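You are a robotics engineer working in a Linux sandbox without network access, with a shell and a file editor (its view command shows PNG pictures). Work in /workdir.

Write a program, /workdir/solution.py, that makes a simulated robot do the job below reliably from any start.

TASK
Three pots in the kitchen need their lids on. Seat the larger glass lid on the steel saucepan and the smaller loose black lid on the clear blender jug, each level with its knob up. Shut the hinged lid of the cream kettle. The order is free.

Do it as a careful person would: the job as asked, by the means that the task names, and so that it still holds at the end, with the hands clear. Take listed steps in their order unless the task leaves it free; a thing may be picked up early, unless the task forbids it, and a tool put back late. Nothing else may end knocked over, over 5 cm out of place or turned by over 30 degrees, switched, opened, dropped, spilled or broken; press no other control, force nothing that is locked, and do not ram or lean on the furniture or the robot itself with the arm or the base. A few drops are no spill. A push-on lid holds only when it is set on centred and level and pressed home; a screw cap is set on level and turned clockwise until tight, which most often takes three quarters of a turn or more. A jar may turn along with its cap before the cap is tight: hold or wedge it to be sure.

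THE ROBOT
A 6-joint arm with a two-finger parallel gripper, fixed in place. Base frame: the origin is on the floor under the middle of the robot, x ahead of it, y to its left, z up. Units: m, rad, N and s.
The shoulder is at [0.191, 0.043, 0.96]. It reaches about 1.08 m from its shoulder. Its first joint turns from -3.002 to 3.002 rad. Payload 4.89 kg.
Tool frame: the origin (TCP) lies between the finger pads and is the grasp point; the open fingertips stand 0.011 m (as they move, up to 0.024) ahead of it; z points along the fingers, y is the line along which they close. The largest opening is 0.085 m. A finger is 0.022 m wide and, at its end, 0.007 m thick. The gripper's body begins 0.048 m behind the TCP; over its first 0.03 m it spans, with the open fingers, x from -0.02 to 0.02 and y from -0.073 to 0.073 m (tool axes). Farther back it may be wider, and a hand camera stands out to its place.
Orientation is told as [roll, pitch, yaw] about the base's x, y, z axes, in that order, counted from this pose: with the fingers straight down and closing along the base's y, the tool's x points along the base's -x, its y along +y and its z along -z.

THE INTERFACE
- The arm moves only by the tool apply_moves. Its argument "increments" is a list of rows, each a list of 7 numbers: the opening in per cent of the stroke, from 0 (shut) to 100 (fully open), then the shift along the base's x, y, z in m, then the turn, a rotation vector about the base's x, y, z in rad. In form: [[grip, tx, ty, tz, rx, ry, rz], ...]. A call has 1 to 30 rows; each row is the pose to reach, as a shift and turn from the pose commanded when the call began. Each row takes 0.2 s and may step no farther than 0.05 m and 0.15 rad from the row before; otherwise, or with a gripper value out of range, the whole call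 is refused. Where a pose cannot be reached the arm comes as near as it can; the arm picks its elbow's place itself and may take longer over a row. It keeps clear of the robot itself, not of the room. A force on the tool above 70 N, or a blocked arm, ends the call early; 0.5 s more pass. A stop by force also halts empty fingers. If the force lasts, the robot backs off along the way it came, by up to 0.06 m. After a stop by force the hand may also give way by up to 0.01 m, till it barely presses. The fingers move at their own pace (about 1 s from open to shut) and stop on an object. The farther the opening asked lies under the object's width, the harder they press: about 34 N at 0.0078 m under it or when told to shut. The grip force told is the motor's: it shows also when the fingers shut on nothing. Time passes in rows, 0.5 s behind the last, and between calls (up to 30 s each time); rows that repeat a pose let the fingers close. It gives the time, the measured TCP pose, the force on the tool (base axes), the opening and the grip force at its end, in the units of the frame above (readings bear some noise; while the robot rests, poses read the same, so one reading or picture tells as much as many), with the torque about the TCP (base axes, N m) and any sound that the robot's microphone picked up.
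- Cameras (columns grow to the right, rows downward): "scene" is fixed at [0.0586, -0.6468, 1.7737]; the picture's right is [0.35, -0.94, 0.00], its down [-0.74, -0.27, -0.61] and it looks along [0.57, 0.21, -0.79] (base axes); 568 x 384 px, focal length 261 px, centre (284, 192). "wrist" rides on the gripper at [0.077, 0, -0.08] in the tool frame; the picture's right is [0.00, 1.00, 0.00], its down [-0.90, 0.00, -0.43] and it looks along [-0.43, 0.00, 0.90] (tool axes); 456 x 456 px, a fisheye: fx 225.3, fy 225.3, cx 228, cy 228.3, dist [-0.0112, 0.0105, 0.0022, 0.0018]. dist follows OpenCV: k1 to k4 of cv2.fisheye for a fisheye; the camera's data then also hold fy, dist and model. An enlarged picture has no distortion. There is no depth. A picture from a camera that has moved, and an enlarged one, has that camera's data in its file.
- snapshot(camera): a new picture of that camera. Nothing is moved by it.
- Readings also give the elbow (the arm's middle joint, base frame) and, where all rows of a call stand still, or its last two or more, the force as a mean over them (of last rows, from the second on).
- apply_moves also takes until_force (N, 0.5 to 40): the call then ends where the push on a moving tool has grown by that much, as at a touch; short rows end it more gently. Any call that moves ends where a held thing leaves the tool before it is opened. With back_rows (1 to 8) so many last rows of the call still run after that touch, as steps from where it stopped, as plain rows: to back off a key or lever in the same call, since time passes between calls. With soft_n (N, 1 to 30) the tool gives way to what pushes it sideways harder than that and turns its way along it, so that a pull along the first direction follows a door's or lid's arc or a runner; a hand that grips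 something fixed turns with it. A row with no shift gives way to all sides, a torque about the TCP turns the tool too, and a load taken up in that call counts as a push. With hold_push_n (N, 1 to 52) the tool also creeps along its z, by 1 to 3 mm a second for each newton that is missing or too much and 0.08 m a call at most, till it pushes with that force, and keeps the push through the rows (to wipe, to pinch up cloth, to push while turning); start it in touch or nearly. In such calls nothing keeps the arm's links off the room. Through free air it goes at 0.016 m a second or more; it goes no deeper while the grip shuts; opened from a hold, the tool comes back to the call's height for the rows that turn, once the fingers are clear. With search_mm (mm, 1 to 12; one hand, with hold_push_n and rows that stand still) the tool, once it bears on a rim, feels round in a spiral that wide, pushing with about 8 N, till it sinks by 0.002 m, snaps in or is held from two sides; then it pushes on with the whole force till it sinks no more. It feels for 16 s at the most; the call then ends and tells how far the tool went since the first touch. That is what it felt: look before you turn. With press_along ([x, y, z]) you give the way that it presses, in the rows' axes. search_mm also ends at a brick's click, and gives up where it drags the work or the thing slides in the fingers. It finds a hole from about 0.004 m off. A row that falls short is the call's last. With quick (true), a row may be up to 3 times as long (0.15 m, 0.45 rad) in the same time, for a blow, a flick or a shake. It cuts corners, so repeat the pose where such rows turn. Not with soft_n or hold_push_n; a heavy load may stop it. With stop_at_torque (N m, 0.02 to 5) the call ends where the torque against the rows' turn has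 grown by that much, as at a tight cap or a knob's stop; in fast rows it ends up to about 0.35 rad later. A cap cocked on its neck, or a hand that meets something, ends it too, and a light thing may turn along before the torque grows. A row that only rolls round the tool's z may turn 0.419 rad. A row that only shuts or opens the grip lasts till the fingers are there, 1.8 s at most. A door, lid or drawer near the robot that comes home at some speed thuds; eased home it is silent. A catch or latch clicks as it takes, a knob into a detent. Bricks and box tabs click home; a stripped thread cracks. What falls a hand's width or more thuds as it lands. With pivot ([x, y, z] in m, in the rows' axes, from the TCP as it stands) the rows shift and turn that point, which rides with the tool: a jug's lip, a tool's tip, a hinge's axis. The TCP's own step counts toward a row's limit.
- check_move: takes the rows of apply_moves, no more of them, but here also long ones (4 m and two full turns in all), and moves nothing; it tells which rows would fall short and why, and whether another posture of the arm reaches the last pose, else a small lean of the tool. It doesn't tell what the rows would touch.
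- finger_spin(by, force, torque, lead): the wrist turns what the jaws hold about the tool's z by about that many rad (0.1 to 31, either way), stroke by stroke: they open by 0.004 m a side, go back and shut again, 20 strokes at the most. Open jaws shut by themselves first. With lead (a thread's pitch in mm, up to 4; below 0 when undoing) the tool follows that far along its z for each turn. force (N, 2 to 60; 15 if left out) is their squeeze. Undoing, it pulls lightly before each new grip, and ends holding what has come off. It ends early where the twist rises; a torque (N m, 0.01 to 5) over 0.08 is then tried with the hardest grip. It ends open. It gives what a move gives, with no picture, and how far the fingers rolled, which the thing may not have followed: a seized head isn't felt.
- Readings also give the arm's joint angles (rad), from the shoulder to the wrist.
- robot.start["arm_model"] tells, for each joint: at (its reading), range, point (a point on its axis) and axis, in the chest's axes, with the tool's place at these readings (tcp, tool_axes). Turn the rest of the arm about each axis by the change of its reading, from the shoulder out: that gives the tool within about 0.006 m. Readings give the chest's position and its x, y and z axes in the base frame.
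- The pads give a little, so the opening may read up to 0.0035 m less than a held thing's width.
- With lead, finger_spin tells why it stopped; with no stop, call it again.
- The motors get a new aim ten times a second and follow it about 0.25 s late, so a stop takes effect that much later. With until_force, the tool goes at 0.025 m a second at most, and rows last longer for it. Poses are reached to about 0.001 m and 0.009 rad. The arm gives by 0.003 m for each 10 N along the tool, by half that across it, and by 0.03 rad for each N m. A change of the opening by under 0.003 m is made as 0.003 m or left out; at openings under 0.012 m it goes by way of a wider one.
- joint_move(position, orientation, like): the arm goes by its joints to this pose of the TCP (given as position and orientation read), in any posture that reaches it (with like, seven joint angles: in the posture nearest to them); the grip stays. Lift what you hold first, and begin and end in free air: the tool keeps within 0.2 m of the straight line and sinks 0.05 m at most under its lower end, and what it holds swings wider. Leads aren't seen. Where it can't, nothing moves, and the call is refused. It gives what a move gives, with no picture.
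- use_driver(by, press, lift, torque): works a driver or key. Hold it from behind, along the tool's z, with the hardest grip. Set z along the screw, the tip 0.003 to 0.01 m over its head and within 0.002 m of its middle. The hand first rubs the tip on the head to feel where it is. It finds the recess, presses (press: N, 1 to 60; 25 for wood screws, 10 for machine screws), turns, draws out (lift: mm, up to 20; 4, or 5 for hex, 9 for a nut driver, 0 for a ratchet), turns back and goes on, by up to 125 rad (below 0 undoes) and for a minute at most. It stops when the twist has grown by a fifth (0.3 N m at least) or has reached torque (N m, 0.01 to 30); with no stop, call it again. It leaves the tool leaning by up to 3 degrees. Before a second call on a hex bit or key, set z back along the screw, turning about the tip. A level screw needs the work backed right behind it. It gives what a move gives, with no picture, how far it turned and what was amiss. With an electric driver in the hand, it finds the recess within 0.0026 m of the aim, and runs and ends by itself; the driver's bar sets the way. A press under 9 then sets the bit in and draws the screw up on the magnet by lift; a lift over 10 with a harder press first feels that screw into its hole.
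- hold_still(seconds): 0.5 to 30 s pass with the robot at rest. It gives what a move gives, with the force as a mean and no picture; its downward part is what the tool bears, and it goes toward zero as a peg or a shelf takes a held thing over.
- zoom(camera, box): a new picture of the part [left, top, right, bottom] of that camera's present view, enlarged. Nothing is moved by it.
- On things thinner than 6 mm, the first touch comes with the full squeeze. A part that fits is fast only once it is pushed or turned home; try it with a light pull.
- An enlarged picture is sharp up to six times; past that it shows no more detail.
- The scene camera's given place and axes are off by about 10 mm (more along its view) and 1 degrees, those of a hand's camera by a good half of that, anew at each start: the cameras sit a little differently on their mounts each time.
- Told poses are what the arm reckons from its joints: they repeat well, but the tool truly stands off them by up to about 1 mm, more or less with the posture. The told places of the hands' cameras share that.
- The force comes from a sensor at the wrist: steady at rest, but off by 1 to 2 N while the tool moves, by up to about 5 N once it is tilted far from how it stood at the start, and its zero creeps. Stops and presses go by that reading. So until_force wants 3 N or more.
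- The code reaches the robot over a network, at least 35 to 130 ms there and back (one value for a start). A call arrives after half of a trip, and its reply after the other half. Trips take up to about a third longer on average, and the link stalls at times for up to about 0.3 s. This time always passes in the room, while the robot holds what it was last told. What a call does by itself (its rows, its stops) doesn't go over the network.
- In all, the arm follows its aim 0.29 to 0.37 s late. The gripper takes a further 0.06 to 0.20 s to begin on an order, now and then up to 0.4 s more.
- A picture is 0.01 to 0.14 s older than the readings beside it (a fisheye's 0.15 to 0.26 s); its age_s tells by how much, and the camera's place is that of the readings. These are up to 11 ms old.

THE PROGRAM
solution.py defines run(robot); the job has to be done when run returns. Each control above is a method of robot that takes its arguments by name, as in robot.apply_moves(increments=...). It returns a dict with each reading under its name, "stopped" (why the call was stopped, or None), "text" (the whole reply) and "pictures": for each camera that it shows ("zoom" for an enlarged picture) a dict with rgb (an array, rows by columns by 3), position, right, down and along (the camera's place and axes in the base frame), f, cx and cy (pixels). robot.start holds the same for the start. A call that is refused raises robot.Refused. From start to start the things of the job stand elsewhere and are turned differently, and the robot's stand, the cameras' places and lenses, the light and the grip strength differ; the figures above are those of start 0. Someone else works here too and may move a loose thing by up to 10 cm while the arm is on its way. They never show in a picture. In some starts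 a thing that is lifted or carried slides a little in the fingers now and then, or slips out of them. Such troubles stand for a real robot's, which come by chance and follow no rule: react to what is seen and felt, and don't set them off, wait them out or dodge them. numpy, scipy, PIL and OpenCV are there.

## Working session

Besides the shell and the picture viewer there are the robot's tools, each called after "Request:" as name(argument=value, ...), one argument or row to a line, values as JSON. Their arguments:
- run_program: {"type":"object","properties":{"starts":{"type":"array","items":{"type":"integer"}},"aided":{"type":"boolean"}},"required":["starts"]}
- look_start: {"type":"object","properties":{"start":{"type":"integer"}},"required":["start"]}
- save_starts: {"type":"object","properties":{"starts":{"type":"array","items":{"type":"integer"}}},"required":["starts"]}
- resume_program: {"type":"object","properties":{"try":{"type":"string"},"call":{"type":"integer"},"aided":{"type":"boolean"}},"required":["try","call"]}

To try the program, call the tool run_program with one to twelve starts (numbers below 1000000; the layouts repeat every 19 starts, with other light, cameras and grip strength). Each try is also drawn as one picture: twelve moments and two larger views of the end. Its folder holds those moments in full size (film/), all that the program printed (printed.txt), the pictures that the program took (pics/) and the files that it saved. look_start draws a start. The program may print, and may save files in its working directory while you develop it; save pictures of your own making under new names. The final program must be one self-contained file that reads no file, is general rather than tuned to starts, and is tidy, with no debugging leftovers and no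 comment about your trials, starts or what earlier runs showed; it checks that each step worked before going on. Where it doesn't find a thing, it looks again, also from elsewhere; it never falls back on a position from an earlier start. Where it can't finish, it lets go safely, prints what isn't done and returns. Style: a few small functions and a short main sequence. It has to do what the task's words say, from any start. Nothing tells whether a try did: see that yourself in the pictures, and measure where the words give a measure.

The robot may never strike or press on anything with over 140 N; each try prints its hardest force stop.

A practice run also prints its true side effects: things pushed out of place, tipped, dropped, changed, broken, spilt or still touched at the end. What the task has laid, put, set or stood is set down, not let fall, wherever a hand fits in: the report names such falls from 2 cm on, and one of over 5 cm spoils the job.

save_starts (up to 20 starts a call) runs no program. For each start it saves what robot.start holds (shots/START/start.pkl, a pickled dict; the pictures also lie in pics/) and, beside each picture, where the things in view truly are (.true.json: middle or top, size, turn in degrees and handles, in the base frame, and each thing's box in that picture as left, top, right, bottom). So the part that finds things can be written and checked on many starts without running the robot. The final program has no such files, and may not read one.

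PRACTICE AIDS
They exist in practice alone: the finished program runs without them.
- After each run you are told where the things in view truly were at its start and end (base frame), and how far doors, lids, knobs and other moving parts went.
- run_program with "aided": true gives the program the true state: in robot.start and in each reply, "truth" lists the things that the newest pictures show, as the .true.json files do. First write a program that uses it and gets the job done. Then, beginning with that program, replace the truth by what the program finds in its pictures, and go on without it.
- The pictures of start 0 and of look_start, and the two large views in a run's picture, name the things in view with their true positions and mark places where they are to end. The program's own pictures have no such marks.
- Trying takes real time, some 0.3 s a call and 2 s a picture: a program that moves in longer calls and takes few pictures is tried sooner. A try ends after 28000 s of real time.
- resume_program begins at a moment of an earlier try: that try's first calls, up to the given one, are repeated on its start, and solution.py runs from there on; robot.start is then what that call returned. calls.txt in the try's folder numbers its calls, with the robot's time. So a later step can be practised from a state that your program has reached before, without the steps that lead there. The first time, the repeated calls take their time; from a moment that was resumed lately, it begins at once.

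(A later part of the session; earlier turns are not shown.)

```bash
mkdir -p /workdir/dev; cd /workdir; cat > dev/lib.py <<'EOF'
import json,pickle,numpy as np,cv2
np.set_printoptions(precision=4,suppress=True,linewidth=200)
S=np.sqrt(.5)
def uv(p): p=np.asarray(p,float); return np.stack([(p[...,0]+p[...,1])*S,(p[...,0]-p[...,1])*S,p[...,2]],-1)
def xy(q): q=np.asarray(q,float); return np.stack([(q[...,0]+q[...,1])*S,(q[...,0]-q[...,1])*S,q[...,2]],-1)
def start(i): return pickle.load(open(f'/workdir/shots/{i}/start.pkl','rb'))
def truth(i):
    T={}
    for c in ['scene','wrist']:
        for t in json.load(open(f'/workdir/shots/{i}/pics/000_{c}.true.json'))['things']: T[t['name']]=t
    return T
def proj(c,P):
    d=np.asarray(P,float)-np.asarray(c['position'])
    x,y,z=d@np.asarray(c['right']),d@np.asarray(c['down']),d@np.asarray(c['along'])
    if c.get('model')=='fisheye':
        r=np.hypot(x,y)+1e-12;t=np.arctan2(r,z);k=c['dist']
        td=t*(1+k[0]*t**2+k[1]*t**4+k[2]*t**6+k[3]*t**8)
        return np.stack([c['cx']+c['f']*td*x/r,c['cy']+c['fy']*td*y/r],-1)
    return np.stack([c['cx']+c['f']*x/z,c['cy']+c['f']*y/z],-1)
def ray(c,px):
    x=(px[0]-c['cx'])/c['f'];y=(px[1]-c['cy'])/c.get('fy',c['f'])
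    if c.get('model')=='fisheye':
        td=np.hypot(x,y);t=td;k=c['dist']
        for _ in range(10): t=td/(1+k[0]*t**2+k[1]*t**4+k[2]*t**6+k[3]*t**8)
        d=np.array([np.sin(t)*x/td,np.sin(t)*y/td,np.cos(t)])
    else: d=np.array([x,y,1.])
    d=d[0]*np.asarray(c['right'])+d[1]*np.asarray(c['down'])+d[2]*np.asarray(c['along'])
    return d/np.linalg.norm(d)
def tri(rays):
    A=np.zeros((3,3));b=np.zeros(3)
    for o,d in rays:
        M=np.eye(3)-np.outer(d,d);A+=M;b+=M@o
    p=np.linalg.solve(A,b)
    return p,[round(float(np.linalg.norm(np.cross(p-o,d))),4) for o,d in rays]
EOF
cd dev; python3 -c "
from lib import *
k0=uv(truth(0)['kettle lid']['pivot'])
off={}
for i in range(19):
    T=truth(i);k=uv(T['kettle lid']['pivot']);o=k-k0;off[i]=o
    p=T['saucepan'];a=np.radians(p['yaw']);pc=np.array(p['centre'])-0.083*np.array([np.cos(a),np.sin(a),0])
    p=T['blender jug'];a=np.radians(p['yaw']);jc=np.array(p['centre'])-0.027*np.array([np.cos(a),np.sin(a),0])
    print(i,'off',o[:2].round(2),'pan',(uv(pc)-o)[:2].round(3),T['saucepan']['yaw']-45,'jug',(uv(jc)-o)[:2].round(3),p['yaw']-45,'glid',(uv(T['saucepan lid']['centre'])-o)[:2].round(3),'blid',(uv(T['blender lid']['centre'])-o)[:2].round(3),'tcp',(uv(start(i)['position'])-o).round(2))
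print(k0)
def T3(obs):
    return tri([(np.array(start(i)['pictures']['scene']['position'])-xy(off[i]),ray(start(i)['pictures']['scene'],px)) for i,px in obs])
for name,obs in dict(shelf_front_left_top=[(0,(264,41)),(2,(316,46)),(3,(320,76)),(4,(292,26)),(9,(329,41)),(13,(361,104)),(14,(246,88)),(5,(285,90))],
  cab_front_bottom=[(2,(278,37)),(3,(292,69)),(13,(354,106)),(14,(246,92)),(5,(284,93)),(1,(356,52)),(17,(219,139))]).items():
    p,r=T3(obs);print(name,uv(p),r)
"
```

```text
0 off [0. 0.] pan [0.35 0.76] 0.0 jug [0.644 0.492] -179.0 glid [0.106 0.544] blid [0.38 0.5 ] tcp [0.02 0.39 1.39]
1 off [0. 0.] pan [0.335 0.784] 98.0 jug [0.598 0.511] 0.0 glid [0.079 0.511] blid [0.38 0.5 ] tcp [0.15 0.36 1.3 ]
2 off [-0.05 -0.05] pan [0.35 0.76] 0.0 jug [0.631 0.476] -171.0 glid [0.087 0.549] blid [0.368 0.482] tcp [0.32 0.33 1.3 ]
3 off [-0.05  0.05] pan [0.314 0.775] 17.0 jug [0.599 0.51 ] 0.0 glid [0.084 0.518] blid [0.427 0.472] tcp [0.23 0.29 1.3 ]
4 off [0. 0.] pan [0.327 0.784] 81.0 jug [0.636 0.506] 7.0 glid [0.081 0.543] blid [0.38 0.5 ] tcp [0.19 0.34 1.3 ]
5 off [0. 0.] pan [0.35 0.76] 0.0 jug [0.598 0.511] 0.0 glid [0.086 0.519] blid [0.38 0.5 ] tcp [0.02 0.39 1.36]
6 off [0.05 0.  ] pan [0.495 0.794] -192.0 jug [0.622 0.482] -4.0 glid [0.107 0.588] blid [0.381 0.5  ] tcp [0.19 0.31 1.37]
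7 off [ 0.   -0.05] pan [0.301 0.742] -4.0 jug [0.598 0.509] 0.0 glid [0.083 0.525] blid [0.435 0.479] tcp [0.08 0.43 1.3 ]
8 off [-0.05  0.  ] pan [0.378 0.789] 103.0 jug [0.598 0.509] 0.0 glid [0.13  0.489] blid [0.38  0.499] tcp [0.34 0.26 1.37]
9 off [-0.05  0.  ] pan [0.456 0.753] -181.0 jug [0.598 0.509] 0.0 glid [0.076 0.58 ] blid [0.38  0.499] tcp [0.25 0.33 1.35]
10 off [ 0.   -0.05] pan [0.352 0.784] 98.0 jug [0.623 0.47 ] -6.0 glid [0.087 0.515] blid [0.38  0.499] tcp [0.08 0.43 1.33]
11 off [-0.05  0.  ] pan [0.35  0.759] 0.0 jug [0.574 0.492] 0.0 glid [0.098 0.563] blid [0.38  0.499] tcp [0.1  0.38 1.33]
12 off [ 0.   -0.05] pan [0.298 0.779] 3.0 jug [0.598 0.509] 0.0 glid [0.109 0.516] blid [0.38  0.499] tcp [0.32 0.34 1.33]
13 off [-0.  0.] pan [0.334 0.799] 83.0 jug [0.605 0.482] 9.0 glid [0.103 0.509] blid [0.38  0.499] tcp [-0.11  0.46  1.33]
14 off [-0.  0.] pan [0.472 0.719] -166.0 jug [0.599 0.51 ] 0.0 glid [0.088 0.502] blid [0.321 0.478] tcp [-0.23  0.49  1.3 ]
15 off [-0.  0.] pan [0.351 0.759] 0.0 jug [0.713 0.477] 4.0 glid [0.091 0.546] blid [0.38  0.499] tcp [0.25 0.3  1.3 ]
16 off [0. 0.] pan [0.35 0.76] 0.0 jug [0.598 0.511] 0.0 glid [0.106 0.542] blid [0.445 0.479] tcp [0.38 0.23 1.3 ]
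17 off [ 0.   -0.05] pan [0.457 0.719] -176.0 jug [0.598 0.509] 0.0 glid [0.117 0.523] blid [0.38  0.499] tcp [0.18 0.39 1.3 ]
18 off [-0.05  0.  ] pan [0.449 0.723] -155.0 jug [0.598 0.509] 0.0 glid [0.123 0.506] blid [0.38  0.499] tcp [0.01 0.39 1.38]
[0.0269 0.7976 1.115 ]
shelf_front_left_top [0.3404 0.7798 1.4518] [0.0086, 0.0227, 0.0029, 0.0141, 0.0149, 0.0092, 0.0198, 0.018]
cab_front_bottom [0.3837 0.7012 1.4567] [0.0109, 0.0111, 0.0079, 0.0076, 0.018, 0.0096, 0.0167]
```

```bash
cd /workdir
cat > dev/base.py <<'EOF'
import numpy as np, cv2, pickle
from scipy.spatial.transform import Rotation as Rot
np.set_printoptions(precision=4,suppress=True,linewidth=200)
S=np.sqrt(.5)
def uv(p): p=np.asarray(p,float); return np.stack([(p[...,0]+p[...,1])*S,(p[...,0]-p[...,1])*S,p[...,2]],-1)
xy=uv
R0=np.diag([-1.,1,-1])
def ori(yaw,lean=0.):
    return Rot.from_euler('z',yaw,degrees=True).as_matrix()@Rot.from_euler('y',-lean,degrees=True).as_matrix()@R0
def proj(c,P):
    d=np.asarray(P,float)-np.asarray(c['position'])
    x,y,z=d@np.asarray(c['right']),d@np.asarray(c['down']),d@np.asarray(c['along'])
    if c.get('model')=='fisheye':
        r=np.hypot(x,y)+1e-12;t=np.arctan2(r,z);k=c['dist']
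        td=t*(1+k[0]*t**2+k[1]*t**4+k[2]*t**6+k[3]*t**8)
        return np.stack([c['cx']+c['f']*td*x/r,c['cy']+c['fy']*td*y/r],-1)
    return np.stack([c['cx']+c['f']*x/z,c['cy']+c['f']*y/z],-1)
class A:
    def __init__(s,robot): s.r=robot; s.last=robot.start; s.grip=100; s.log=[]
    @property
    def p(s): return np.array(s.last['position'])
    @property
    def R(s): return Rot.from_euler('xyz',s.last['orientation']).as_matrix()@R0
    def go(s,p,R=None,grip=None,step=0.04,hold=0,**kw):
        if grip is not None: s.grip=grip
        d=np.asarray(p)-s.p; w=np.zeros(3) if R is None else Rot.from_matrix(R@s.R.T).as_rotvec()
        n=max(1,int(np.ceil(max(np.linalg.norm(d)/step,np.linalg.norm(w)/0.14))))
        rows=[[s.grip,*(d*k/n),*(w*k/n)] for k in range(1,n+1)]
        rows+=[rows[-1]]*hold
        s.last=s.r.apply_moves(increments=[[float(x) for x in r] for r in rows],**kw)
        L=s.last
        print('go',uv(p),'->',uv(s.p),L['orientation'],'F',L['wrist_force'],'T',L['torque'],'w',L['gripper_width'],L['finger_force'],L['stopped'],list(L.get('pictures',{})))
        return L
    def snap(s,cam='wrist',tag=''):
        r=s.r.snapshot(camera=cam); p=r['pictures'][cam]; s.log.append((tag,cam,p,dict(position=s.last['position'],orientation=s.last['orientation']))); return p
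    def zoom(s,pic,P,rad,cam='wrist',tag=''):
        c=proj(pic,P); h=pic['f']*rad/np.linalg.norm(np.asarray(P)-pic['position'])
        H,W=pic['rgb'].shape[:2]
        box=[int(max(0,c[0]-h)),int(max(0,c[1]-h)),int(min(W,c[0]+h)),int(min(H,c[1]+h))]
        r=s.r.zoom(camera=cam,box=box); p=r['pictures']['zoom']; print('zoom',tag,box,p['rgb'].shape,{k:v for k,v in p.items() if k!='rgb'})
        s.log.append((tag,cam+'zoom',p,dict(position=s.last['position'],orientation=s.last['orientation']))); return p
    def save(s,extra=None): pickle.dump((s.log,extra),open('log.pkl','wb'))
def things(robot):
    T={t['name']:t for t in robot.start['truth']} if isinstance(robot.start['truth'],list) else None
    return T
EOF
cat > dev/e1.py <<'EOF'
def run(robot):
    print(robot.start['truth'])
    a=A(robot);T=things(robot)
    def ctr(n,d=0,z=None):
        t=T[n];an=np.radians(t.get('yaw',0));c=np.array(t['centre'])-d*np.array([np.cos(an),np.sin(an),0])
        if z: c[2]=z
        return c
    gl=ctr('saucepan lid');bl=ctr('blender lid');pan=ctr('saucepan',.083);jug=ctr('blender jug',.027);ket=ctr('kettle lid')
    L=a.go(xy([0.1,0.42,1.28]),ori(-45,15));print(L['text'])
    p=a.snap();a.zoom(p,gl,.11,tag='gl');a.zoom(p,ket-[0,0,.05],.15,tag='ket')
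    a.go(xy([0.38,0.42,1.28]),ori(-45,15))
    p=a.snap();a.zoom(p,bl,.1,tag='bl');a.zoom(p,pan,.14,tag='pan');a.zoom(p,jug,.15,tag='jug')
    a.go(xy([0.62,0.42,1.28]),ori(-45,15))
    p=a.snap();a.zoom(p,jug+[0,0,.08],.11,tag='jug')
    a.go(xy([0.38,0.32,1.2]),ori(-45,15))
    a.go(xy([0.25,0.35,1.02]),ori(-45,35))
    p=a.snap();a.zoom(p,bl,.09,tag='bl');a.zoom(p,gl,.11,tag='gl');a.zoom(p,jug,.15,tag='jug')
    a.go(xy([0.1,0.35,1.2]),ori(-45,35))
    a.go(xy([0.08,0.6,1.2]),ori(-45,45))
    p=a.snap();a.zoom(p,ket-[0,0,.03],.12,tag='ket')
    p=a.snap('scene');a.zoom(p,ket,.15,cam='scene',tag='ket');a.zoom(p,a.p,.2,cam='scene',tag='hand')
    a.save(T)
EOF
cat dev/base.py dev/e1.py > solution.py
```

```text
(no output)
```

Request:
run_program(
  starts=[0],
  aided=true,
)

```text
start 0: the program ran to its end; ended at 17 s after 25 calls; force stops 0; side effects: none; picture: runs/002_start0/film.png
truly, at the start (base frame, m): saucepan lid middle [0.46, -0.31, 0.929], turned -170.0 degrees; saucepan middle [0.844, -0.231, 1.014], turned 45.0 degrees; blender lid middle [0.622, -0.085, 0.919], turned -135.0 degrees; blender jug middle [0.784, 0.088, 1.003], turned -134.0 degrees; kettle lid middle [0.589, -0.54, 1.172], turned to 82.0 degrees (shut 0.0, open 82.0)
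truly, at the end (base frame, m): saucepan lid middle [0.46, -0.31, 0.929], turned -170.0 degrees; saucepan middle [0.844, -0.231, 1.014], turned 45.0 degrees; blender lid middle [0.622, -0.085, 0.919], turned -135.0 degrees; blender jug middle [0.784, 0.088, 1.003], turned -134.0 degrees; kettle lid middle [0.589, -0.54, 1.172], turned to 82.0 degrees (shut 0.0, open 82.0); kettle switch middle [0.519, -0.473, 0.938], turned to 0.0 degrees (shut 0.0, open 14.0); kettle middle [0.604, -0.524, 1.014], turned -135.0 degrees; toaster lever middle [0.402, -0.657, 1.026], slid to -0.0 (shut 0.0, open 0.076); bowl middle [0.274, -0.444, 0.931], turned -135.0 degrees; toaster cancel button middle [0.349, -0.561, 0.938], slid to -0.0 (shut 0.0, open 0.002); kettle base middle [0.627, -0.502, 0.911], turned -135.0 degrees; induction plate heat dial middle [0.631, -0.178, 0.937], turned to 210.0 degrees (shut 210.0, open 0.0); toaster middle [0.424, -0.679, 0.995], turned -135.0 degrees; toaster browning dial middle [0.304, -0.601, 0.938], turned to 100.0 degrees (shut 0.0, open 250.0); plate middle [0.755, -0.5, 1.461], turned -135.0 degrees; slice of bread middle [0.606, -0.649, 1.457]
truly, parts that move: kettle lid turns from 0 (shut) to 82 (open) degrees: 82 at the start, 82 to 82 on the way, 82 at the end; induction plate heat dial turns from 210 (shut) to 0 (open) degrees: 210 at the start, 210 to 210 on the way, 210 at the end; kettle switch turns from 0 (shut) to 14 (open) degrees: 0 at the start, 0 to 0 on the way, 0 at the end; sandwich press switch turns from -7 (shut) to 7 (open) degrees: -7 at the start, -7 to -7 on the way, -7 at the end; sandwich press plate turns from 0 (shut) to 100 (open) degrees: -0 at the start, -0 to -0 on the way, -0 at the end; cutlery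 drawer slides from 0 (shut) to 368 (open) mm: 0 at the start, 0 to 0 on the way, 0 at the end; toaster lever slides from 0 (shut) to 76 (open) mm: -0 at the start, -0 to -0 on the way, -0 at the end; toaster cancel button slides from 0 (shut) to 2 (open) mm: -0 at the start, -0 to -0 on the way, -0 at the end
0.0853 0.1 None []
zoom jug [165, 119, 327, 282] (456, 456, 3) {'position': array([0.6672, 0.209 , 1.3368]), 'right': array([ 0.7121,  0.7021, -0.    ]), 'down': array([ 0.5345, -0.5421,  0.6484]), 'along': array([ 0.4552, -0.4618, -0.7612]), 'f': 548.2, 'cx': 172.2, 'cy': 312.6, 'age_s': 0.212}
go [0.38 0.32 1.2 ] -> [0.3793 0.3209 1.1994] [0.004, -0.262, -0.784] F [-0.2, -0.5, -1.2] T [0.05, -0.05, 0.03] w 0.0853 0.0 None []
go [0.25 0.35 1.02] -> [0.2502 0.3501 1.021 ] [-0.004, -0.611, -0.786] F [-0.4, -1.6, -2.1] T [0.08, -0.15, 0.13] w 0.0853 0.0 None []
zoom bl [259, 179, 388, 308] (456, 456, 3) {'position': array([0.3472, 0.0071, 1.0417]), 'right': array([ 0.7088,  0.7054, -0.003 ]), 'down': array([ 0.3494, -0.3474,  0.8702]), 'along': array([ 0.6128, -0.6178, -0.4928]), 'f': 589.4, 'cx': -82.1, 'cy': 173.8, 'age_s': 0.215}
zoom gl [64, 192, 203, 331] (456, 456, 3) {'position': array([0.3472, 0.0071, 1.0417]), 'right': array([ 0.7089,  0.7053, -0.0033]), 'down': array([ 0.3496, -0.3474,  0.8701]), 'along': array([ 0.6125, -0.6179, -0.4929]), 'f': 523.2, 'cx': 514.6, 'cy': 119.0, 'age_s': 0.202}
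zoom jug [385, 208, 456, 353] (456, 456, 3) {'position': array([0.3472, 0.0071, 1.0417]), 'right': array([ 0.709 ,  0.7052, -0.0035]), 'down': array([ 0.3498, -0.3475,  0.87  ]), 'along': array([ 0.6124, -0.618 , -0.4931]), 'f': 199.4, 'cx': 28.1, 'cy': 28.1, 'age_s': 0.189}
go [0.1  0.35 1.2 ] -> [0.1006 0.3495 1.1998] [0.0, -0.609, -0.783] F [0.1, -1.6, -2.4] T [0.07, -0.11, 0.11] w 0.0853 0.1 None []
go [0.08 0.6  1.2 ] -> [0.0797 0.5998 1.1996] [0.002, -0.784, -0.784] F [-1.0, -2.2, -2.5] T [0.05, -0.27, 0.25] w 0.0853 0.1 None []
zoom ket [110, 177, 280, 347] (456, 456, 3) {'position': array([ 0.401 , -0.2894,  1.2012]), 'right': array([0.7044, 0.7098, 0.0025]), 'down': array([ 0.2351, -0.2366,  0.9427]), 'along': array([ 0.6697, -0.6636, -0.3335]), 'f': 500.6, 'cx': 325.1, 'cy': 128.5, 'age_s': 0.201}
zoom ket [262, 125, 359, 222] (384, 568, 3) {'position': array([ 0.0586, -0.6468,  1.7737]), 'right': array([ 0.3458, -0.9383,  0.    ]), 'down': array([-0.7426, -0.2737, -0.6112]), 'along': array([ 0.5735,  0.2113, -0.7914]), 'f': 1034.5, 'cx': 179.1, 'cy': 265.2, 'age_s': 0.03}
zoom hand [175, 110, 312, 246] (384, 568, 3) {'position': array([ 0.0586, -0.6468,  1.7737]), 'right': array([ 0.3458, -0.9383,  0.    ]), 'down': array([-0.7426, -0.2737, -0.6112]), 'along': array([ 0.5735,  0.2113, -0.7914]), 'f': 737.8, 'cx': 398.4, 'cy': 231.5, 'age_s': 0.05}
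```

```bash
cd /workdir; ls runs/002_start0 runs/002_start0/pics; head -c 4500 runs/002_start0/printed.txt | tail -c 3000; cat runs/002_start0/calls.txt | head -5; cat > dev/mont.py <<'EOF'
import sys,cv2,numpy as np
def mont(ims,out,cols=4,size=456,labels=None):
    o=[]
    for k,im in enumerate(ims):
        s=size/max(im.shape[:2]);im=cv2.resize(im,None,fx=s,fy=s,interpolation=cv2.INTER_AREA if s<1 else cv2.INTER_CUBIC)
        if im.ndim==2: im=cv2.cvtColor(im,cv2.COLOR_GRAY2BGR)
        t=np.zeros((size,size,3),np.uint8);t[:im.shape[0],:im.shape[1]]=im[:size,:size]
        cv2.putText(t,str(labels[k]) if labels else str(k),(3,16),0,0.55,(0,0,255),2);o.append(t)
    while len(o)%cols:o.append(np.zeros_like(o[0]))
    cv2.imwrite(out,np.vstack([np.hstack(o[j:j+cols]) for j in range(0,len(o),cols)]))
if __name__=='__main__':
    f=sys.argv[4:];mont([cv2.imread(x) for x in f],sys.argv[1],int(sys.argv[2]),int(sys.argv[3]),[x.split('/')[-1][:-4] for x in f])
EOF
python3 dev/mont.py pics/a.png 4 456 runs/002_start0/pics/*zoom*.png
```

```text
runs/002_start0:
calls.txt
film
film.png
log.pkl
pics
printed.txt
solution.py

runs/002_start0/pics:
000_scene.json
000_scene.png
000_wrist.json
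000_wrist.png
002_wrist.json
002_wrist.png
003_zoom.json
003_zoom.png
004_zoom.json
004_zoom.png
006_wrist.json
006_wrist.png
007_zoom.json
007_zoom.png
008_zoom.json
008_zoom.png
009_zoom.json
009_zoom.png
012_wrist.json
012_wrist.png
013_zoom.json
013_zoom.png
017_wrist.json
017_wrist.png
018_zoom.json
018_zoom.png
019_zoom.json
019_zoom.png
020_zoom.json
020_zoom.png
023_wrist.json
023_wrist.png
024_zoom.json
024_zoom.png
025_scene.json
025_scene.png
026_zoom.json
026_zoom.png
027_zoom.json
027_zoom.png
m gl [176, 127, 283, 234] (456, 456, 3) {'position': array([ 0.2991, -0.1587,  1.336 ]), 'right': array([0.7052, 0.7091, 0.0037]), 'down': array([ 0.5367, -0.5372,  0.6506]), 'along': array([ 0.4633, -0.4567, -0.7595]), 'f': 873.1, 'cx': 221.2, 'cy': 432.4, 'age_s': 0.218}
zoom ket [134, 262, 262, 390] (456, 456, 3) {'position': array([ 0.2991, -0.1587,  1.336 ]), 'right': array([0.7049, 0.7093, 0.0038]), 'down': array([ 0.5368, -0.5371,  0.6507]), 'along': array([ 0.4636, -0.4566, -0.7594]), 'f': 572.4, 'cx': 332.2, 'cy': -87.0, 'age_s': 0.215}
go [0.38 0.42 1.28] -> [0.3801 0.42   1.2802] [0.0, -0.262, -0.784] F [-0.8, -1.2, -1.1] T [0.14, -0.12, 0.06] w 0.0853 0.1 None []
zoom bl [177, 109, 277, 208] (456, 456, 3) {'position': array([0.4975, 0.0392, 1.3368]), 'right': array([0.7058, 0.7084, 0.0022]), 'down': array([ 0.5373, -0.5374,  0.6499]), 'along': array([ 0.4617, -0.4576, -0.76  ]), 'f': 896.9, 'cx': 232.5, 'cy': 537.0, 'age_s': 0.192}
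zoom pan [157, 221, 273, 337] (456, 456, 3) {'position': array([0.4974, 0.0392, 1.3368]), 'right': array([0.7057, 0.7085, 0.0024]), 'down': array([ 0.5372, -0.5375,  0.65  ]), 'along': array([ 0.4618, -0.4575, -0.7599]), 'f': 787.1, 'cx': 281.1, 'cy': 26.1, 'age_s': 0.212}
zoom jug [292, 107, 440, 254] (456, 456, 3) {'position': array([0.4974, 0.0391, 1.3368]), 'right': array([0.7057, 0.7085, 0.0025]), 'down': array([ 0.5372, -0.5375,  0.65  ]), 'along': array([ 0.4619, -0.4574, -0.7599]), 'f': 346.8, 'cx': -101.9, 'cy': 358.4, 'age_s': 0.209}
go [0.62 0.42 1.28] -> [0.6198 0.4195 1.2802] [-0.004, -0.262, -0.792] F [-0.2, -0.5, -0.7] T [0.06, -0.05, 0.04] w 0.0853 0.1 None []
zoom jug [165, 119, 327, 282] (456, 456, 3) {'position': array([0.6672, 0.209 , 1.3368]), 'right': array([ 0.7121,  0.7021, -0.    ]), 'down': array([ 0.5345, -0.5421,  0.6484]), 'along': array([ 0.4552, -0.4618, -0.7612]), 'f': 548.2, 'cx': 172.2, 'cy': 312.6, 'age_s': 0.212}
go [0.38 0.32 1.2 ] -> [0.3793 0.3209 1.1994] [0.004, -0.262, -0.784] F [-0.2, -0.5, -1.2] T [0.05, -0.05, 0.03] w 0.0853 0.0 None []
go [0.25 0.35 1.02] -> [0.2502 0.3501 1.021 ] [-0.004, -0.611, -0.786] F [-0.4, -1.6, -2.1] T [0.08, -0.15, 0.13] w 0.0853 0.0 None []
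zoom bl [259, 179, 388, 308] (456, 456, 3) {'position': array([0.3472, 0.0071, 1.0417]), 'right': array([ 0.7088,  0.7054, -0.003 ]), 'down': array([ 0.3494, -0.3474,  0.8702]), 'along': array([ 0.6128, -0.6178, -0.4928]), 'f': 589.4, 'cx': -82.1, 'cy': 173.8, 'age_s': 0.215}
zoom gl [64, 192, 203, 331] (456, 456, 3) {'position': array([0.3472, 0.0071, 1.0417]), 'right': array([ 0.7089,  0.7053, -0.0033]), 'down': array([ 0.3496, -0.3474,  0.8701]), 'along': array([ 0.6125, -0.6179, -0.4929]), 'f': 523.2, 'cx': 514.6, 'cy': 119.0, 'age_s': 0.202}
zoom jug [385, 208, 456, 353] (456, 456, 3) {'position': array([0.3472, 0.0071, 1.0417]), 'right': array([ 0.709 ,  0.7052, -0.0035]), 'down': array([ 0.3498, -0.3475,  0.87  ]), 'along': array([ 0.6124, -0.618 , -0.4931]), 'f': 199.4, 'cx': 28.1, 'cy': 28.1 1.9 s apply_moves
2 2.0 s snapshot
3 2.2 s zoom
4 2.3 s zoom
5 4.6 s apply_moves
```

View /workdir/pics/a.png

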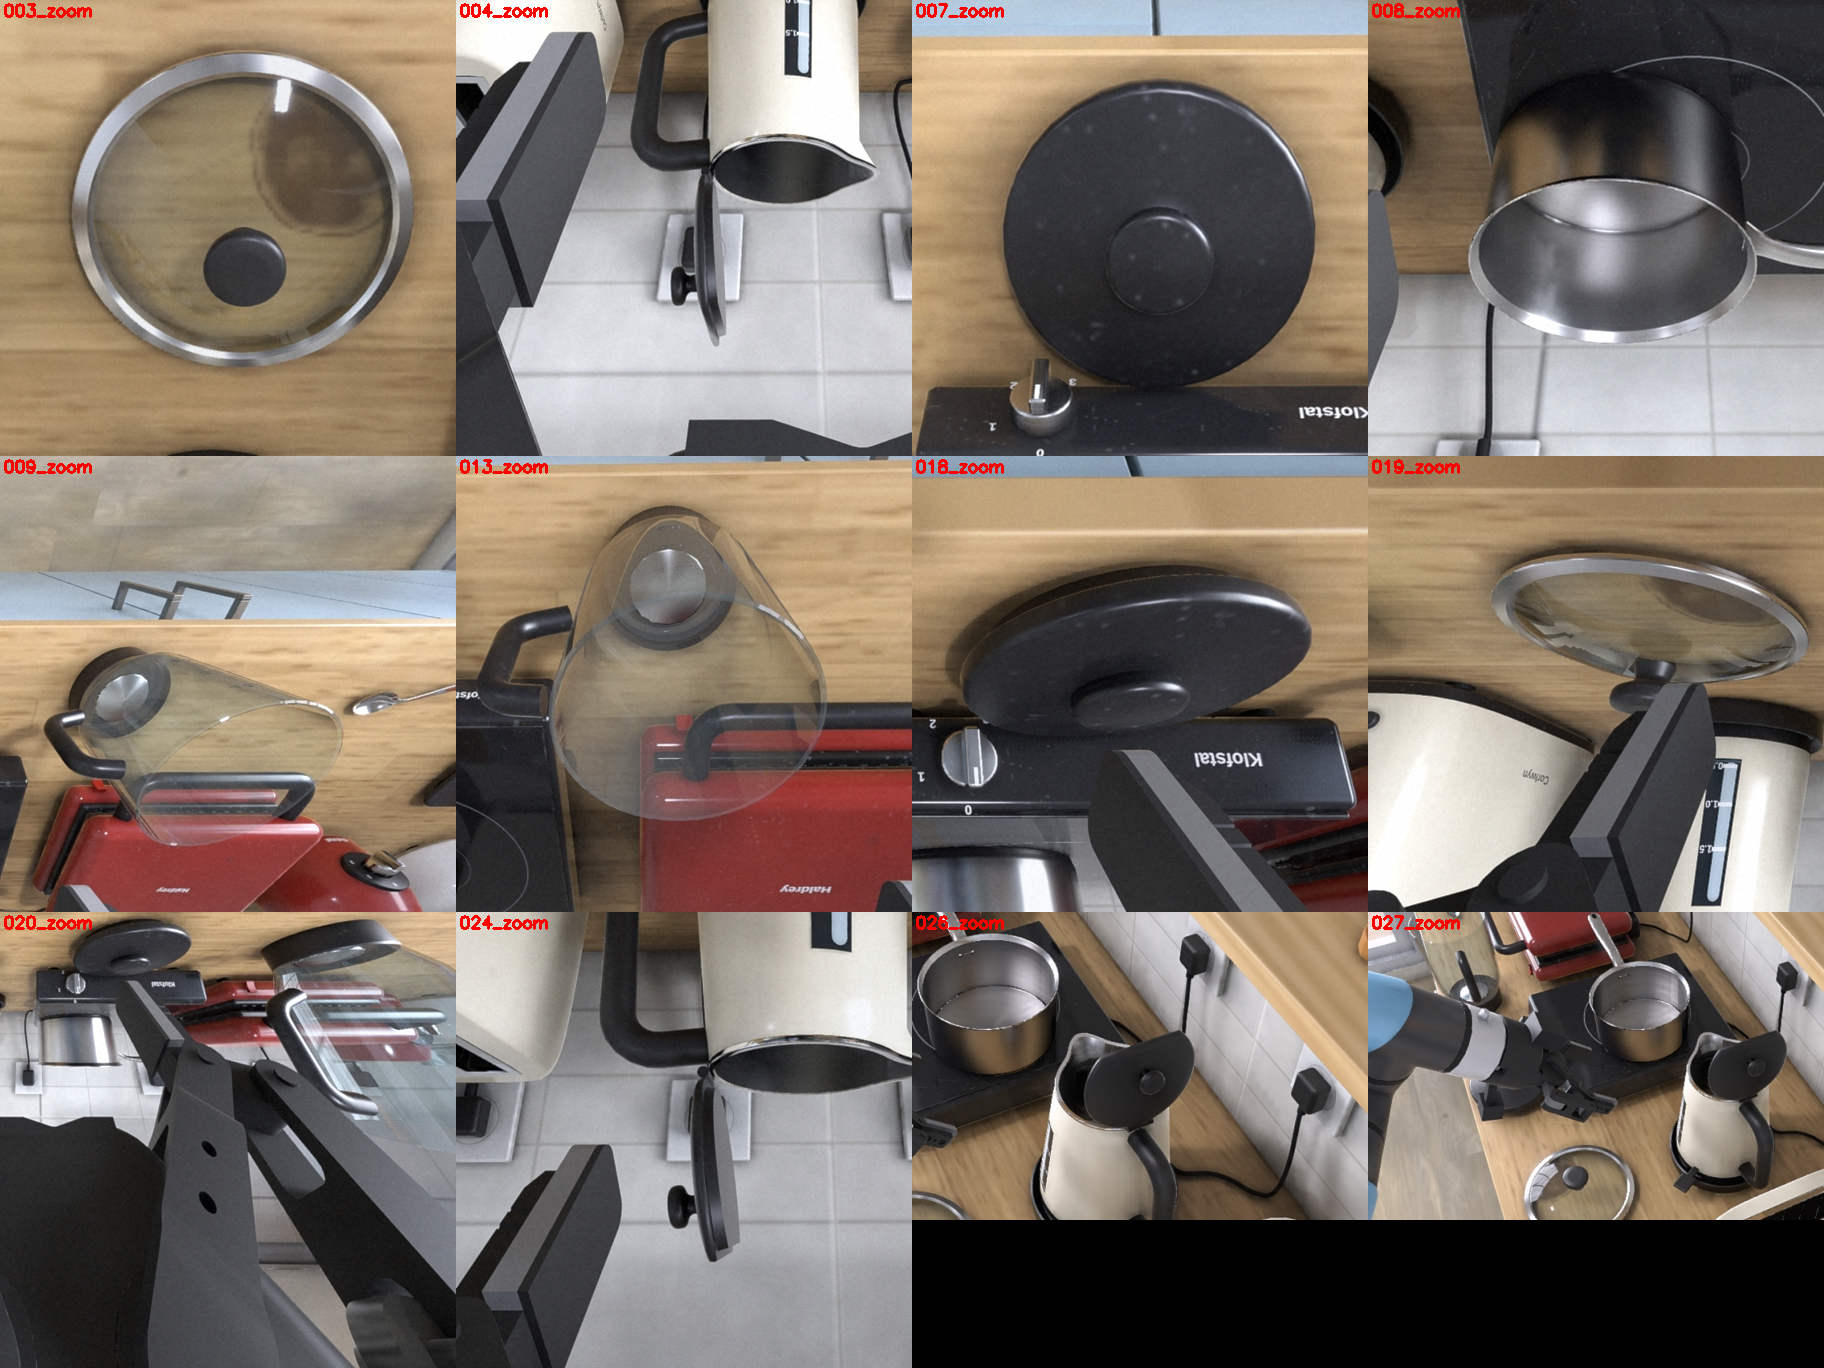

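```bash
cd /workdir
cat > dev/e2.py <<'EOF'
def run(robot):
    a=A(robot);T=things(robot)
    def ctr(n,d=0,z=None):
        t=T[n];an=np.radians(t.get('yaw',0));c=np.array(t['centre'])-d*np.array([np.cos(an),np.sin(an),0])
        if z: c[2]=z
        return c
    def tell(*names):
        for t in a.last.get('truth',[]):
            if t['name'] in names: print('   ',{k:v for k,v in t.items() if k in('name','centre','tilt','foot_top_z','now','yaw')})
    gl=ctr('saucepan lid',0,.952);bl=ctr('blender lid',0,.933);pan=ctr('saucepan',.083);jug=ctr('blender jug',.027);ket=np.array(T['kettle lid']['pivot'])
    R=ori(-45,25);z=R[:,2];Z=np.array([0,0,1.])
    for nm,lid,pot,top,g in (('saucepan lid',gl,pan,1.062,75),('blender lid',bl-z*.016,jug,1.105,78)):
        a.go(np.r_[(lid-z*.2)[:2],1.25],R,grip=g)
        a.go(lid-z*.1,R,hold=2);a.snap()
        a.go(lid+Z*.025,R,hold=2);a.snap()
        a.go(lid-Z*.03,R,until_force=4,step=.005)
        zt=a.p[2]
        a.go(np.r_[lid[:2],max(lid[2],zt+.004)],R)
        a.go(a.p,R,grip=0,hold=3);g0=a.p.copy();a.snap()
        a.go(g0+Z*.04,R,hold=3,step=.02);a.snap();tell(nm)
        h=top+(g0[2]-.9)+.025
        a.go(np.r_[g0[:2],h],R,hold=3,step=.03);a.snap()
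        p=a.snap('scene');a.zoom(p,a.p-Z*.02,.11,cam='scene',tag='held');tell(nm)
        off=g0-ctr(nm)
        a.go(np.r_[(pot+off)[:2],h],R,hold=3,step=.03);a.snap();tell(nm)
        p=a.snap('scene');a.zoom(p,a.p-Z*.04,.11,cam='scene',tag='over')
        a.go(a.p-Z*.07,R,until_force=4,step=.005);a.snap();tell(nm)
        print('base z at touch',a.p[2]-(g0[2]-.9))
        p=a.snap('scene');a.zoom(p,a.p-Z*.04,.11,cam='scene',tag='on')
        a.go(a.p,R,grip=g,hold=2)
        a.go(a.p-z*.1,R,hold=2);a.snap();tell(nm)
        p=a.snap('scene');a.zoom(p,np.r_[pot[:2],top],.11,cam='scene',tag='done')
        a.go(xy([uv(a.p)[0],.45,1.25]),R)
    k=uv(ket);R=ori(-45,35)
    a.go(xy([k[0]-.04,.55,1.25]),R,grip=0)
    tip=R[:,2]*.018
    def arc(deg,r=.1,back=.022):
        t=np.radians(deg);return xy(k+[r*np.cos(t)-back*np.sin(t),0,r*np.sin(t)+back*np.cos(t)])-tip
    a.go(arc(105),R,hold=2);a.snap();tell('kettle lid')
    for d in (90,75,60,45,30,15,8):
        a.go(arc(d),R,step=.01,hold=2,until_force=15);a.snap();tell('kettle lid')
    a.go(a.p-Z*.03,R,step=.004,until_force=8);a.snap();tell('kettle lid');print(a.last['text'])
    p=a.snap('scene');a.zoom(p,a.p,.11,cam='scene',tag='k')
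    a.go(a.p-R[:,2]*.12,R,hold=3);a.snap();tell('kettle lid')
    a.save(T)
EOF
cat dev/base.py dev/e2.py > solution.py
```

```text
(no output)
```

Request:
run_program(
  starts=[5],
  aided=true,
)

```text
start 5: the program ran to its end; ended at 79 s after 81 calls; force stops 0; side effects: none; picture: runs/003_start5/film.png
truly, at the start (base frame, m): saucepan lid middle [0.428, -0.306, 0.929], turned -28.0 degrees; saucepan middle [0.844, -0.231, 1.014], turned 45.0 degrees; blender lid middle [0.622, -0.085, 0.919], turned -135.0 degrees; blender jug middle [0.803, 0.081, 1.003], turned 45.0 degrees; kettle lid middle [0.589, -0.54, 1.172], turned to 82.0 degrees (shut 0.0, open 82.0)
truly, at the end (base frame, m): saucepan lid middle [0.785, -0.29, 1.08], turned -32.0 degrees; saucepan middle [0.844, -0.231, 1.014], turned 45.0 degrees; blender lid middle [0.783, 0.062, 1.112], turned -135.0 degrees; blender jug middle [0.803, 0.081, 1.003], turned 45.0 degrees; kettle lid middle [0.624, -0.505, 1.118], turned to 2.9 degrees (shut 0.0, open 82.0); plate middle [0.755, -0.5, 1.461], turned -135.0 degrees; kettle middle [0.604, -0.524, 1.014], turned -135.0 degrees; slice of bread middle [0.606, -0.649, 1.457]; kettle switch middle [0.519, -0.473, 0.938], turned to 0.0 degrees (shut 0.0, open 14.0); induction plate plug middle [0.876, -0.537, 1.1], turned -135.0 degrees; kettle base plug middle [0.707, -0.706, 1.1], turned -135.0 degrees; kettle base middle [0.627, -0.502, 0.911], turned -135.0 degrees; induction plate heat dial middle [0.631, -0.178, 0.937], turned to 210.0 degrees (shut 210.0, open 0.0); slice of bread middle [0.507, -0.748, 1.457]; kettle base cord middle [0.695, -0.669, 0.952]; toaster middle [0.424, -0.679, 0.995],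 turned -135.0 degrees
truly, parts that move: kettle lid turns from 0 (shut) to 82 (open) degrees: 82 at the start, 2.7 to 82 on the way, 2.9 at the end; kettle switch turns from 0 (shut) to 14 (open) degrees: 0 at the start, 0 to 0 on the way, 0 at the end; induction plate heat dial turns from 210 (shut) to 0 (open) degrees: 210 at the start, 210 to 210 on the way, 210 at the end; cutlery drawer slides from 0 (shut) to 368 (open) mm: 0 at the start, 0 to 0 on the way, 0 at the end; toaster browning dial turns from 0 (shut) to 250 (open) degrees: 100 at the start, 100 to 100 on the way, 100 at the end; toaster lever slides from 0 (shut) to 76 (open) mm: -0 at the start, -0 to -0 on the way, -0 at the end; toaster cancel button slides from 0 (shut) to 2 (open) mm: -0 at the start, -0 to -0 on the way, -0 at the end; sandwich press switch turns from -7 (shut) to 7 (open) degrees: -7 at the start, -7 to -7 on the way, -7 at the end
tre': [0.591, -0.538, 1.172], 'now': 78.9}
go [0.0578 0.7873 1.2273] -> [0.0575 0.7875 1.2266] [0.002, -0.611, -0.785] F [1.7, -1.3, 1.5] T [0.26, 0.27, -0.02] w 0.0 25.8 None []
    {'name': 'kettle lid', 'centre': [0.625, -0.505, 1.118], 'now': 2.9}
go [0.082  0.7873 1.216 ] -> [0.0817 0.7878 1.216 ] [0.002, -0.611, -0.785] F [1.8, -1.7, 1.5] T [0.31, 0.27, 0.01] w 0.0 25.2 None []
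    {'name': 'kettle lid', 'centre': [0.625, -0.505, 1.118], 'now': 2.9}
go [0.1025 0.7873 1.1988] -> [0.103  0.7866 1.1992] [-0.009, -0.607, -0.779] F [2.2, -1.0, 1.2] T [0.23, 0.31, -0.05] w 0.0 25.2 None []
    {'name': 'kettle lid', 'centre': [0.625, -0.505, 1.118], 'now': 2.9}
go [0.1178 0.7873 1.1769] -> [0.1177 0.7878 1.177 ] [0.0, -0.611, -0.786] F [1.0, -0.5, 1.7] T [0.19, 0.21, -0.01] w 0.0 25.8 None []
    {'name': 'kettle lid', 'centre': [0.625, -0.505, 1.118], 'now': 2.9}
go [0.1228 0.7873 1.1654] -> [0.1232 0.7877 1.1649] [0.0, -0.611, -0.786] F [1.9, -1.3, 2.1] T [0.3, 0.35, -0.02] w 0.0 25.4 None []
    {'name': 'kettle lid', 'centre': [0.625, -0.505, 1.118], 'now': 2.9}
go [0.1232 0.7877 1.1349] -> [0.1241 0.7867 1.1485] [0.002, -0.616, -0.782] F [4.1, -0.4, 3.4] T [0.26, 0.29, 0.0] w 0.0 25.7 stopped in row 7: the force on the tool changed by as much as was asked; the commanded pose now lies on the row's line, as far along as the tool got []
    {'name': 'kettle lid', 'centre': [0.624, -0.505, 1.117], 'now': 2.7}
t: 76.7
position: [0.644, -0.4685, 1.1485]
orientation: [0.002, -0.616, -0.782]
wrist_force: [4.1, -0.4, 3.4]
torque: [0.26, 0.29, 0.0]
gripper_width: 0.0
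finger_force: 25.7
joint angles: [-0.874, 0.307, 0.0, 1.459, 2.382, 1.515, -0.075]
elbow: [0.1479, -0.0939, 1.3651]
joints allow a turn about the tool's z of: [3.142, -2.967]
chest position: [-0.0, -0.0, 0.9598]
chest axes: [[1.0, 0.0, 0.0], [0.0, 1.0, 0.0], [0.0, 0.0, 1.0]]
stopped in row 7: the force on the tool changed by as much as was asked; the commanded pose now lies on the row's line, as far along as the tool got
zoom k [303, 137, 350, 184] (384, 568, 3) {'position': array([0.4049, 0.6378, 1.6181]), 'right': array([-0.9251, -0.3796,  0.    ]), 'down': array([-0.1883,  0.4588, -0.8684]), 'along': array([ 0.3297, -0.8034, -0.4959]), 'f': 2116.3, 'cx': -63.2, 'cy': 449.4, 'age_s': 0.079}
go [0.1241 0.7178 1.2468] -> [0.1228 0.718  1.2461] [0.005, -0.609, -0.794] F [1.6, -1.0, 1.5] T [0.24, 0.27, -0.03] w 0.0 26.0 None []
    {'name': 'kettle lid', 'centre': [0.624, -0.505, 1.118], 'now': 2.9}
```

```bash
cd /workdir; grep -v '^zoom' runs/003_start5/printed.txt | head -52 | cut -c1-190 | sed 's/stopped in row/STOP/'; python3 dev/mont.py pics/a.png 4 456 runs/003_start5/pics/*zoom*.png
```

```text
go [0.0863 0.4345 1.25  ] -> [0.0861 0.4344 1.25  ] [0.002, -0.436, -0.785] F [0.6, -0.5, 1.9] T [0.17, 0.15, 0.0] w 0.0644 0.0 None []
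go [0.0863 0.4768 1.0426] -> [0.0863 0.4767 1.043 ] [0.0, -0.438, -0.785] F [1.4, -0.1, 1.6] T [0.11, 0.26, -0.06] w 0.0644 0.1 None []
go [0.0863 0.519  0.977 ] -> [0.0863 0.5185 0.9771] [0.0, -0.438, -0.785] F [1.2, -0.3, 1.9] T [0.14, 0.23, -0.03] w 0.0644 0.0 None []
go [0.0863 0.519  0.922 ] -> [0.0861 0.5194 0.9495] [0.0, -0.436, -0.785] F [1.4, 0.3, 2.1] T [0.08, 0.29, -0.08] w 0.0644 0.7 STOP 9: the force on the tool changed by as much as w
go [0.0863 0.519  0.9535] -> [0.086  0.5194 0.9533] [0.0, -0.438, -0.785] F [1.8, 0.9, 1.2] T [-0.04, 0.27, -0.12] w 0.0644 0.0 None []
go [0.086  0.5194 0.9533] -> [0.0862 0.5189 0.958 ] [0.002, -0.435, -0.785] F [0.2, 0.3, 13.4] T [-0.04, 0.76, -0.4] w 0.0408 27.9 None []
go [0.0862 0.5189 0.998 ] -> [0.0865 0.5193 0.9933] [0.002, -0.433, -0.785] F [1.4, -0.7, -2.0] T [0.16, 0.2, -0.03] w 0.0408 27.8 None []
    {'name': 'saucepan lid', 'centre': [0.428, -0.306, 0.965], 'yaw': -28.0, 'tilt': 0, 'foot_top_z': [0.935, 0.994]}
go [0.0862 0.5189 1.145 ] -> [0.0861 0.5191 1.1446] [-0.003, -0.44, -0.792] F [0.6, -1.0, -2.3] T [0.18, 0.1, 0.0] w 0.0408 27.7 None []
    {'name': 'saucepan lid', 'centre': [0.428, -0.306, 1.116], 'yaw': -29.0, 'tilt': 0, 'foot_top_z': [1.086, 1.146]}
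go [0.3504 0.7601 1.145 ] -> [0.3509 0.7596 1.1452] [0.0, -0.434, -0.78] F [1.0, -0.2, -1.3] T [0.12, 0.19, -0.02] w 0.0408 27.5 None []
    {'name': 'saucepan lid', 'centre': [0.785, -0.289, 1.113], 'yaw': -31.0, 'tilt': 1, 'foot_top_z': [1.082, 1.144]}
go [0.3509 0.7596 1.0752] -> [0.3504 0.7599 1.1124] [-0.009, -0.435, -0.777] F [0.9, 0.3, -1.7] T [0.04, 0.17, -0.04] w 0.0408 27.4 STOP 9: the force on the tool changed by as much
    {'name': 'saucepan lid', 'centre': [0.785, -0.289, 1.08], 'yaw': -31.0, 'tilt': 0, 'foot_top_z': [1.051, 1.11]}
base z at touch 1.0544000000000002
go [0.3504 0.7599 1.1124] -> [0.3504 0.76   1.1131] [0.005, -0.433, -0.794] F [0.8, 0.3, 1.5] T [0.06, 0.16, -0.03] w 0.0636 0.0 None []
go [0.3504 0.7177 1.2037] -> [0.3503 0.717  1.2038] [0.004, -0.44, -0.784] F [1.5, -0.2, 0.6] T [0.09, 0.21, -0.06] w 0.0636 0.1 None []
    {'name': 'saucepan lid', 'centre': [0.785, -0.29, 1.08], 'yaw': -32.0, 'tilt': 0, 'foot_top_z': [1.051, 1.11]}
go [0.3503 0.45   1.25  ] -> [0.3507 0.4502 1.2495] [0.0, -0.438, -0.782] F [1.1, -0.6, 1.7] T [0.18, 0.21, -0.02] w 0.0636 0.1 None []
go [0.3797 0.4086 1.25  ] -> [0.3791 0.4088 1.2502] [-0.002, -0.44, -0.791] F [1.7, -0.9, 1.5] T [0.22, 0.26, -0.02] w 0.0668 0.0 None []
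go [0.3797 0.4509 1.0381] -> [0.3803 0.4511 1.0375] [-0.002, -0.434, -0.78] F [1.1, -0.6, 1.2] T [0.16, 0.19, -0.01] w 0.0668 0.1 None []
go [0.3797 0.4932 0.9725] -> [0.3796 0.4928 0.973 ] [0.0, -0.431, -0.79] F [1.4, -0.2, 1.0] T [0.1, 0.23, -0.04] w 0.0668 0.0 None []
go [0.3797 0.4932 0.9175] -> [0.3796 0.4929 0.9444] [0.0, -0.431, -0.789] F [1.1, 0.4, 2.0] T [0.09, 0.21, -0.04] w 0.0668 0.4 STOP 8: the force on the tool changed by as much as w
go [0.3797 0.4932 0.9484] -> [0.3794 0.4928 0.9485] [0.005, -0.442, -0.783] F [1.0, -0.7, 1.0] T [0.17, 0.17, -0.01] w 0.0668 0.0 None []
go [0.3794 0.4928 0.9485] -> [0.3794 0.493  0.9488] [-0.002, -0.44, -0.787] F [2.1, -0.9, 1.1] T [0.19, 0.24, -0.05] w 0.052 31.6 None []
go [0.3794 0.493  0.9888] -> [0.3797 0.4937 0.9885] [0.0, -0.431, -0.787] F [1.5, 0.0, 0.3] T [0.08, 0.25, -0.07] w 0.052 31.6 None []
    {'name': 'blender lid', 'centre': [0.622, -0.085, 0.959], 'yaw': -135.0, 'tilt': 1, 'foot_top_z': [0.939, 0.98]}
go [0.3794 0.493  1.1788] -> [0.3799 0.493  1.1787] [-0.002, -0.438, -0.78] F [1.6, 0.0, 0.1] T [0.07, 0.26, -0.07] w 0.052 31.4 None []
    {'name': 'blender lid', 'centre': [0.622, -0.085, 1.15], 'yaw': -135.0, 'tilt': 0, 'foot_top_z': [1.13, 1.169]}
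go [0.5978 0.5036 1.1788] -> [0.5972 0.5037 1.1784] [-0.002, -0.438, -0.787] F [1.7, 0.0, 0.7] T [0.1, 0.29, -0.06] w 0.052 31.1 None []
    {'name': 'blender lid', 'centre': [0.783, 0.061, 1.149], 'yaw': -135.0, 'tilt': 0, 'foot_top_z': [1.129, 1.169]}
go [0.5972 0.5037 1.1084] -> [0.5976 0.5035 1.1415] [-0.002, -0.44, -0.787] F [1.2, -0.1, 1.9] T [0.06, 0.17, -0.07] w 0.052 31.0 STOP 10: the force on the tool changed by as much 
    {'name': 'blender lid', 'centre': [0.783, 0.062, 1.112], 'yaw': -135.0, 'tilt': 0, 'foot_top_z': [1.093, 1.132]}
base z at touch 1.0927
go [0.5976 0.5035 1.1415] -> [0.5975 0.5037 1.1416] [0.002, -0.43, -0.782] F [1.5, 0.0, 1.5] T [0.09, 0.25, -0.04] w 0.0668 0.1 None []
go [0.5975 0.4615 1.2322] -> [0.5978 0.4612 1.2319] [0.003, -0.433, -0.79] F [1.3, -0.6, 1.4] T [0.16, 0.21, -0.02] w 0.0668 0.1 None []
    {'name': 'blender lid', 'centre': [0.783, 0.062, 1.112], 'yaw': -135.0, 'tilt': 0, 'foot_top_z': [1.093, 1.132]}
go [0.5978 0.45   1.25  ] -> [0.5971 0.4501 1.2497] [0.0, -0.44, -0.789] F [1.0, -1.3, 1.0] T [0.24, 0.17, 0.02] w 0.0668 0.0 None []
go [-0.0131  0.55    1.25  ] -> [-0.0132  0.5496  1.2502] [-0.002, -0.611, -0.78] F [1.9, -1.2, 1.6] T [0.29, 0.32, -0.04] w 0.0 25.8 None []
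go [-0.0203  0.7873  1.2206] -> [-0.0198  0.7876  1.2205] [0.002, -0.611, -0.783] F [0.9, -1.4, 0.9] T [0.24, 0.15, 0.04] w 0.0 26.2 None []
    {'name': 'kettle lid', 'centre': [0.589, -0.54, 1.172], 'now': 82.0}
go [0.0049 0.7873 1.2297] -> [0.0047 0.7869 1.2298] [0.0, -0.611, -0.783] F [1.9, -0.7, 1.9] T [0.22, 0.33, -0.06] w 0.0 25.5 None []
    {'name': 'kettle lid', 'centre': [0.589, -0.54, 1.172], 'now': 82.0}
go [0.0315 0.7873 1.232 ] -> [0.0321 0.7873 1.2326] [0.0, -0.61, -0.794] F [1.7, -1.3, 2.8] T [0.32, 0.34, -0.04] w 0.0 26.2 None []
    {'name': 'kettle lid', 'centre': [0.591, -0.538, 1.172], 'now': 78.9}
go [0.0578 0.7873 1.2273] -> [0.0575 0.7875 1.2266] [0.002, -0.611, -0.785] F [1.7, -1.3, 1.5] T [0.26, 0.27, -0.02] w 0.0 25.8 None []
    {'name': 'kettle lid', 'centre': [0.625, -0.505, 1.118], 'now': 2.9}
go [0.082  0.7873 1.216 ] -> [0.0817 0.7878 1.216 ] [0.002, -0.611, -0.785] F [1.8, -1.7, 1.5] T [0.31, 0.27, 0.01] w 0.0 25.2 None []
    {'name': 'kettle lid', 'centre': [0.625, -0.505, 1.118], 'now': 2.9}
go [0.1025 0.7873 1.1988] -> [0.103  0.7866 1.1992] [-0.009, -0.607, -0.779] F [2.2, -1.0, 1.2] T [0.23, 0.31, -0.05] w 0.0 25.2 None []
    {'name': 'kettle lid', 'centre': [0.625, -0.505, 1.118], 'now': 2.9}
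go [0.1178 0.7873 1.1769] -> [0.1177 0.7878 1.177 ] [0.0, -0.611, -0.786] F [1.0, -0.5, 1.7] T [0.19, 0.21, -0.01] w 0.0 25.8 None []
```

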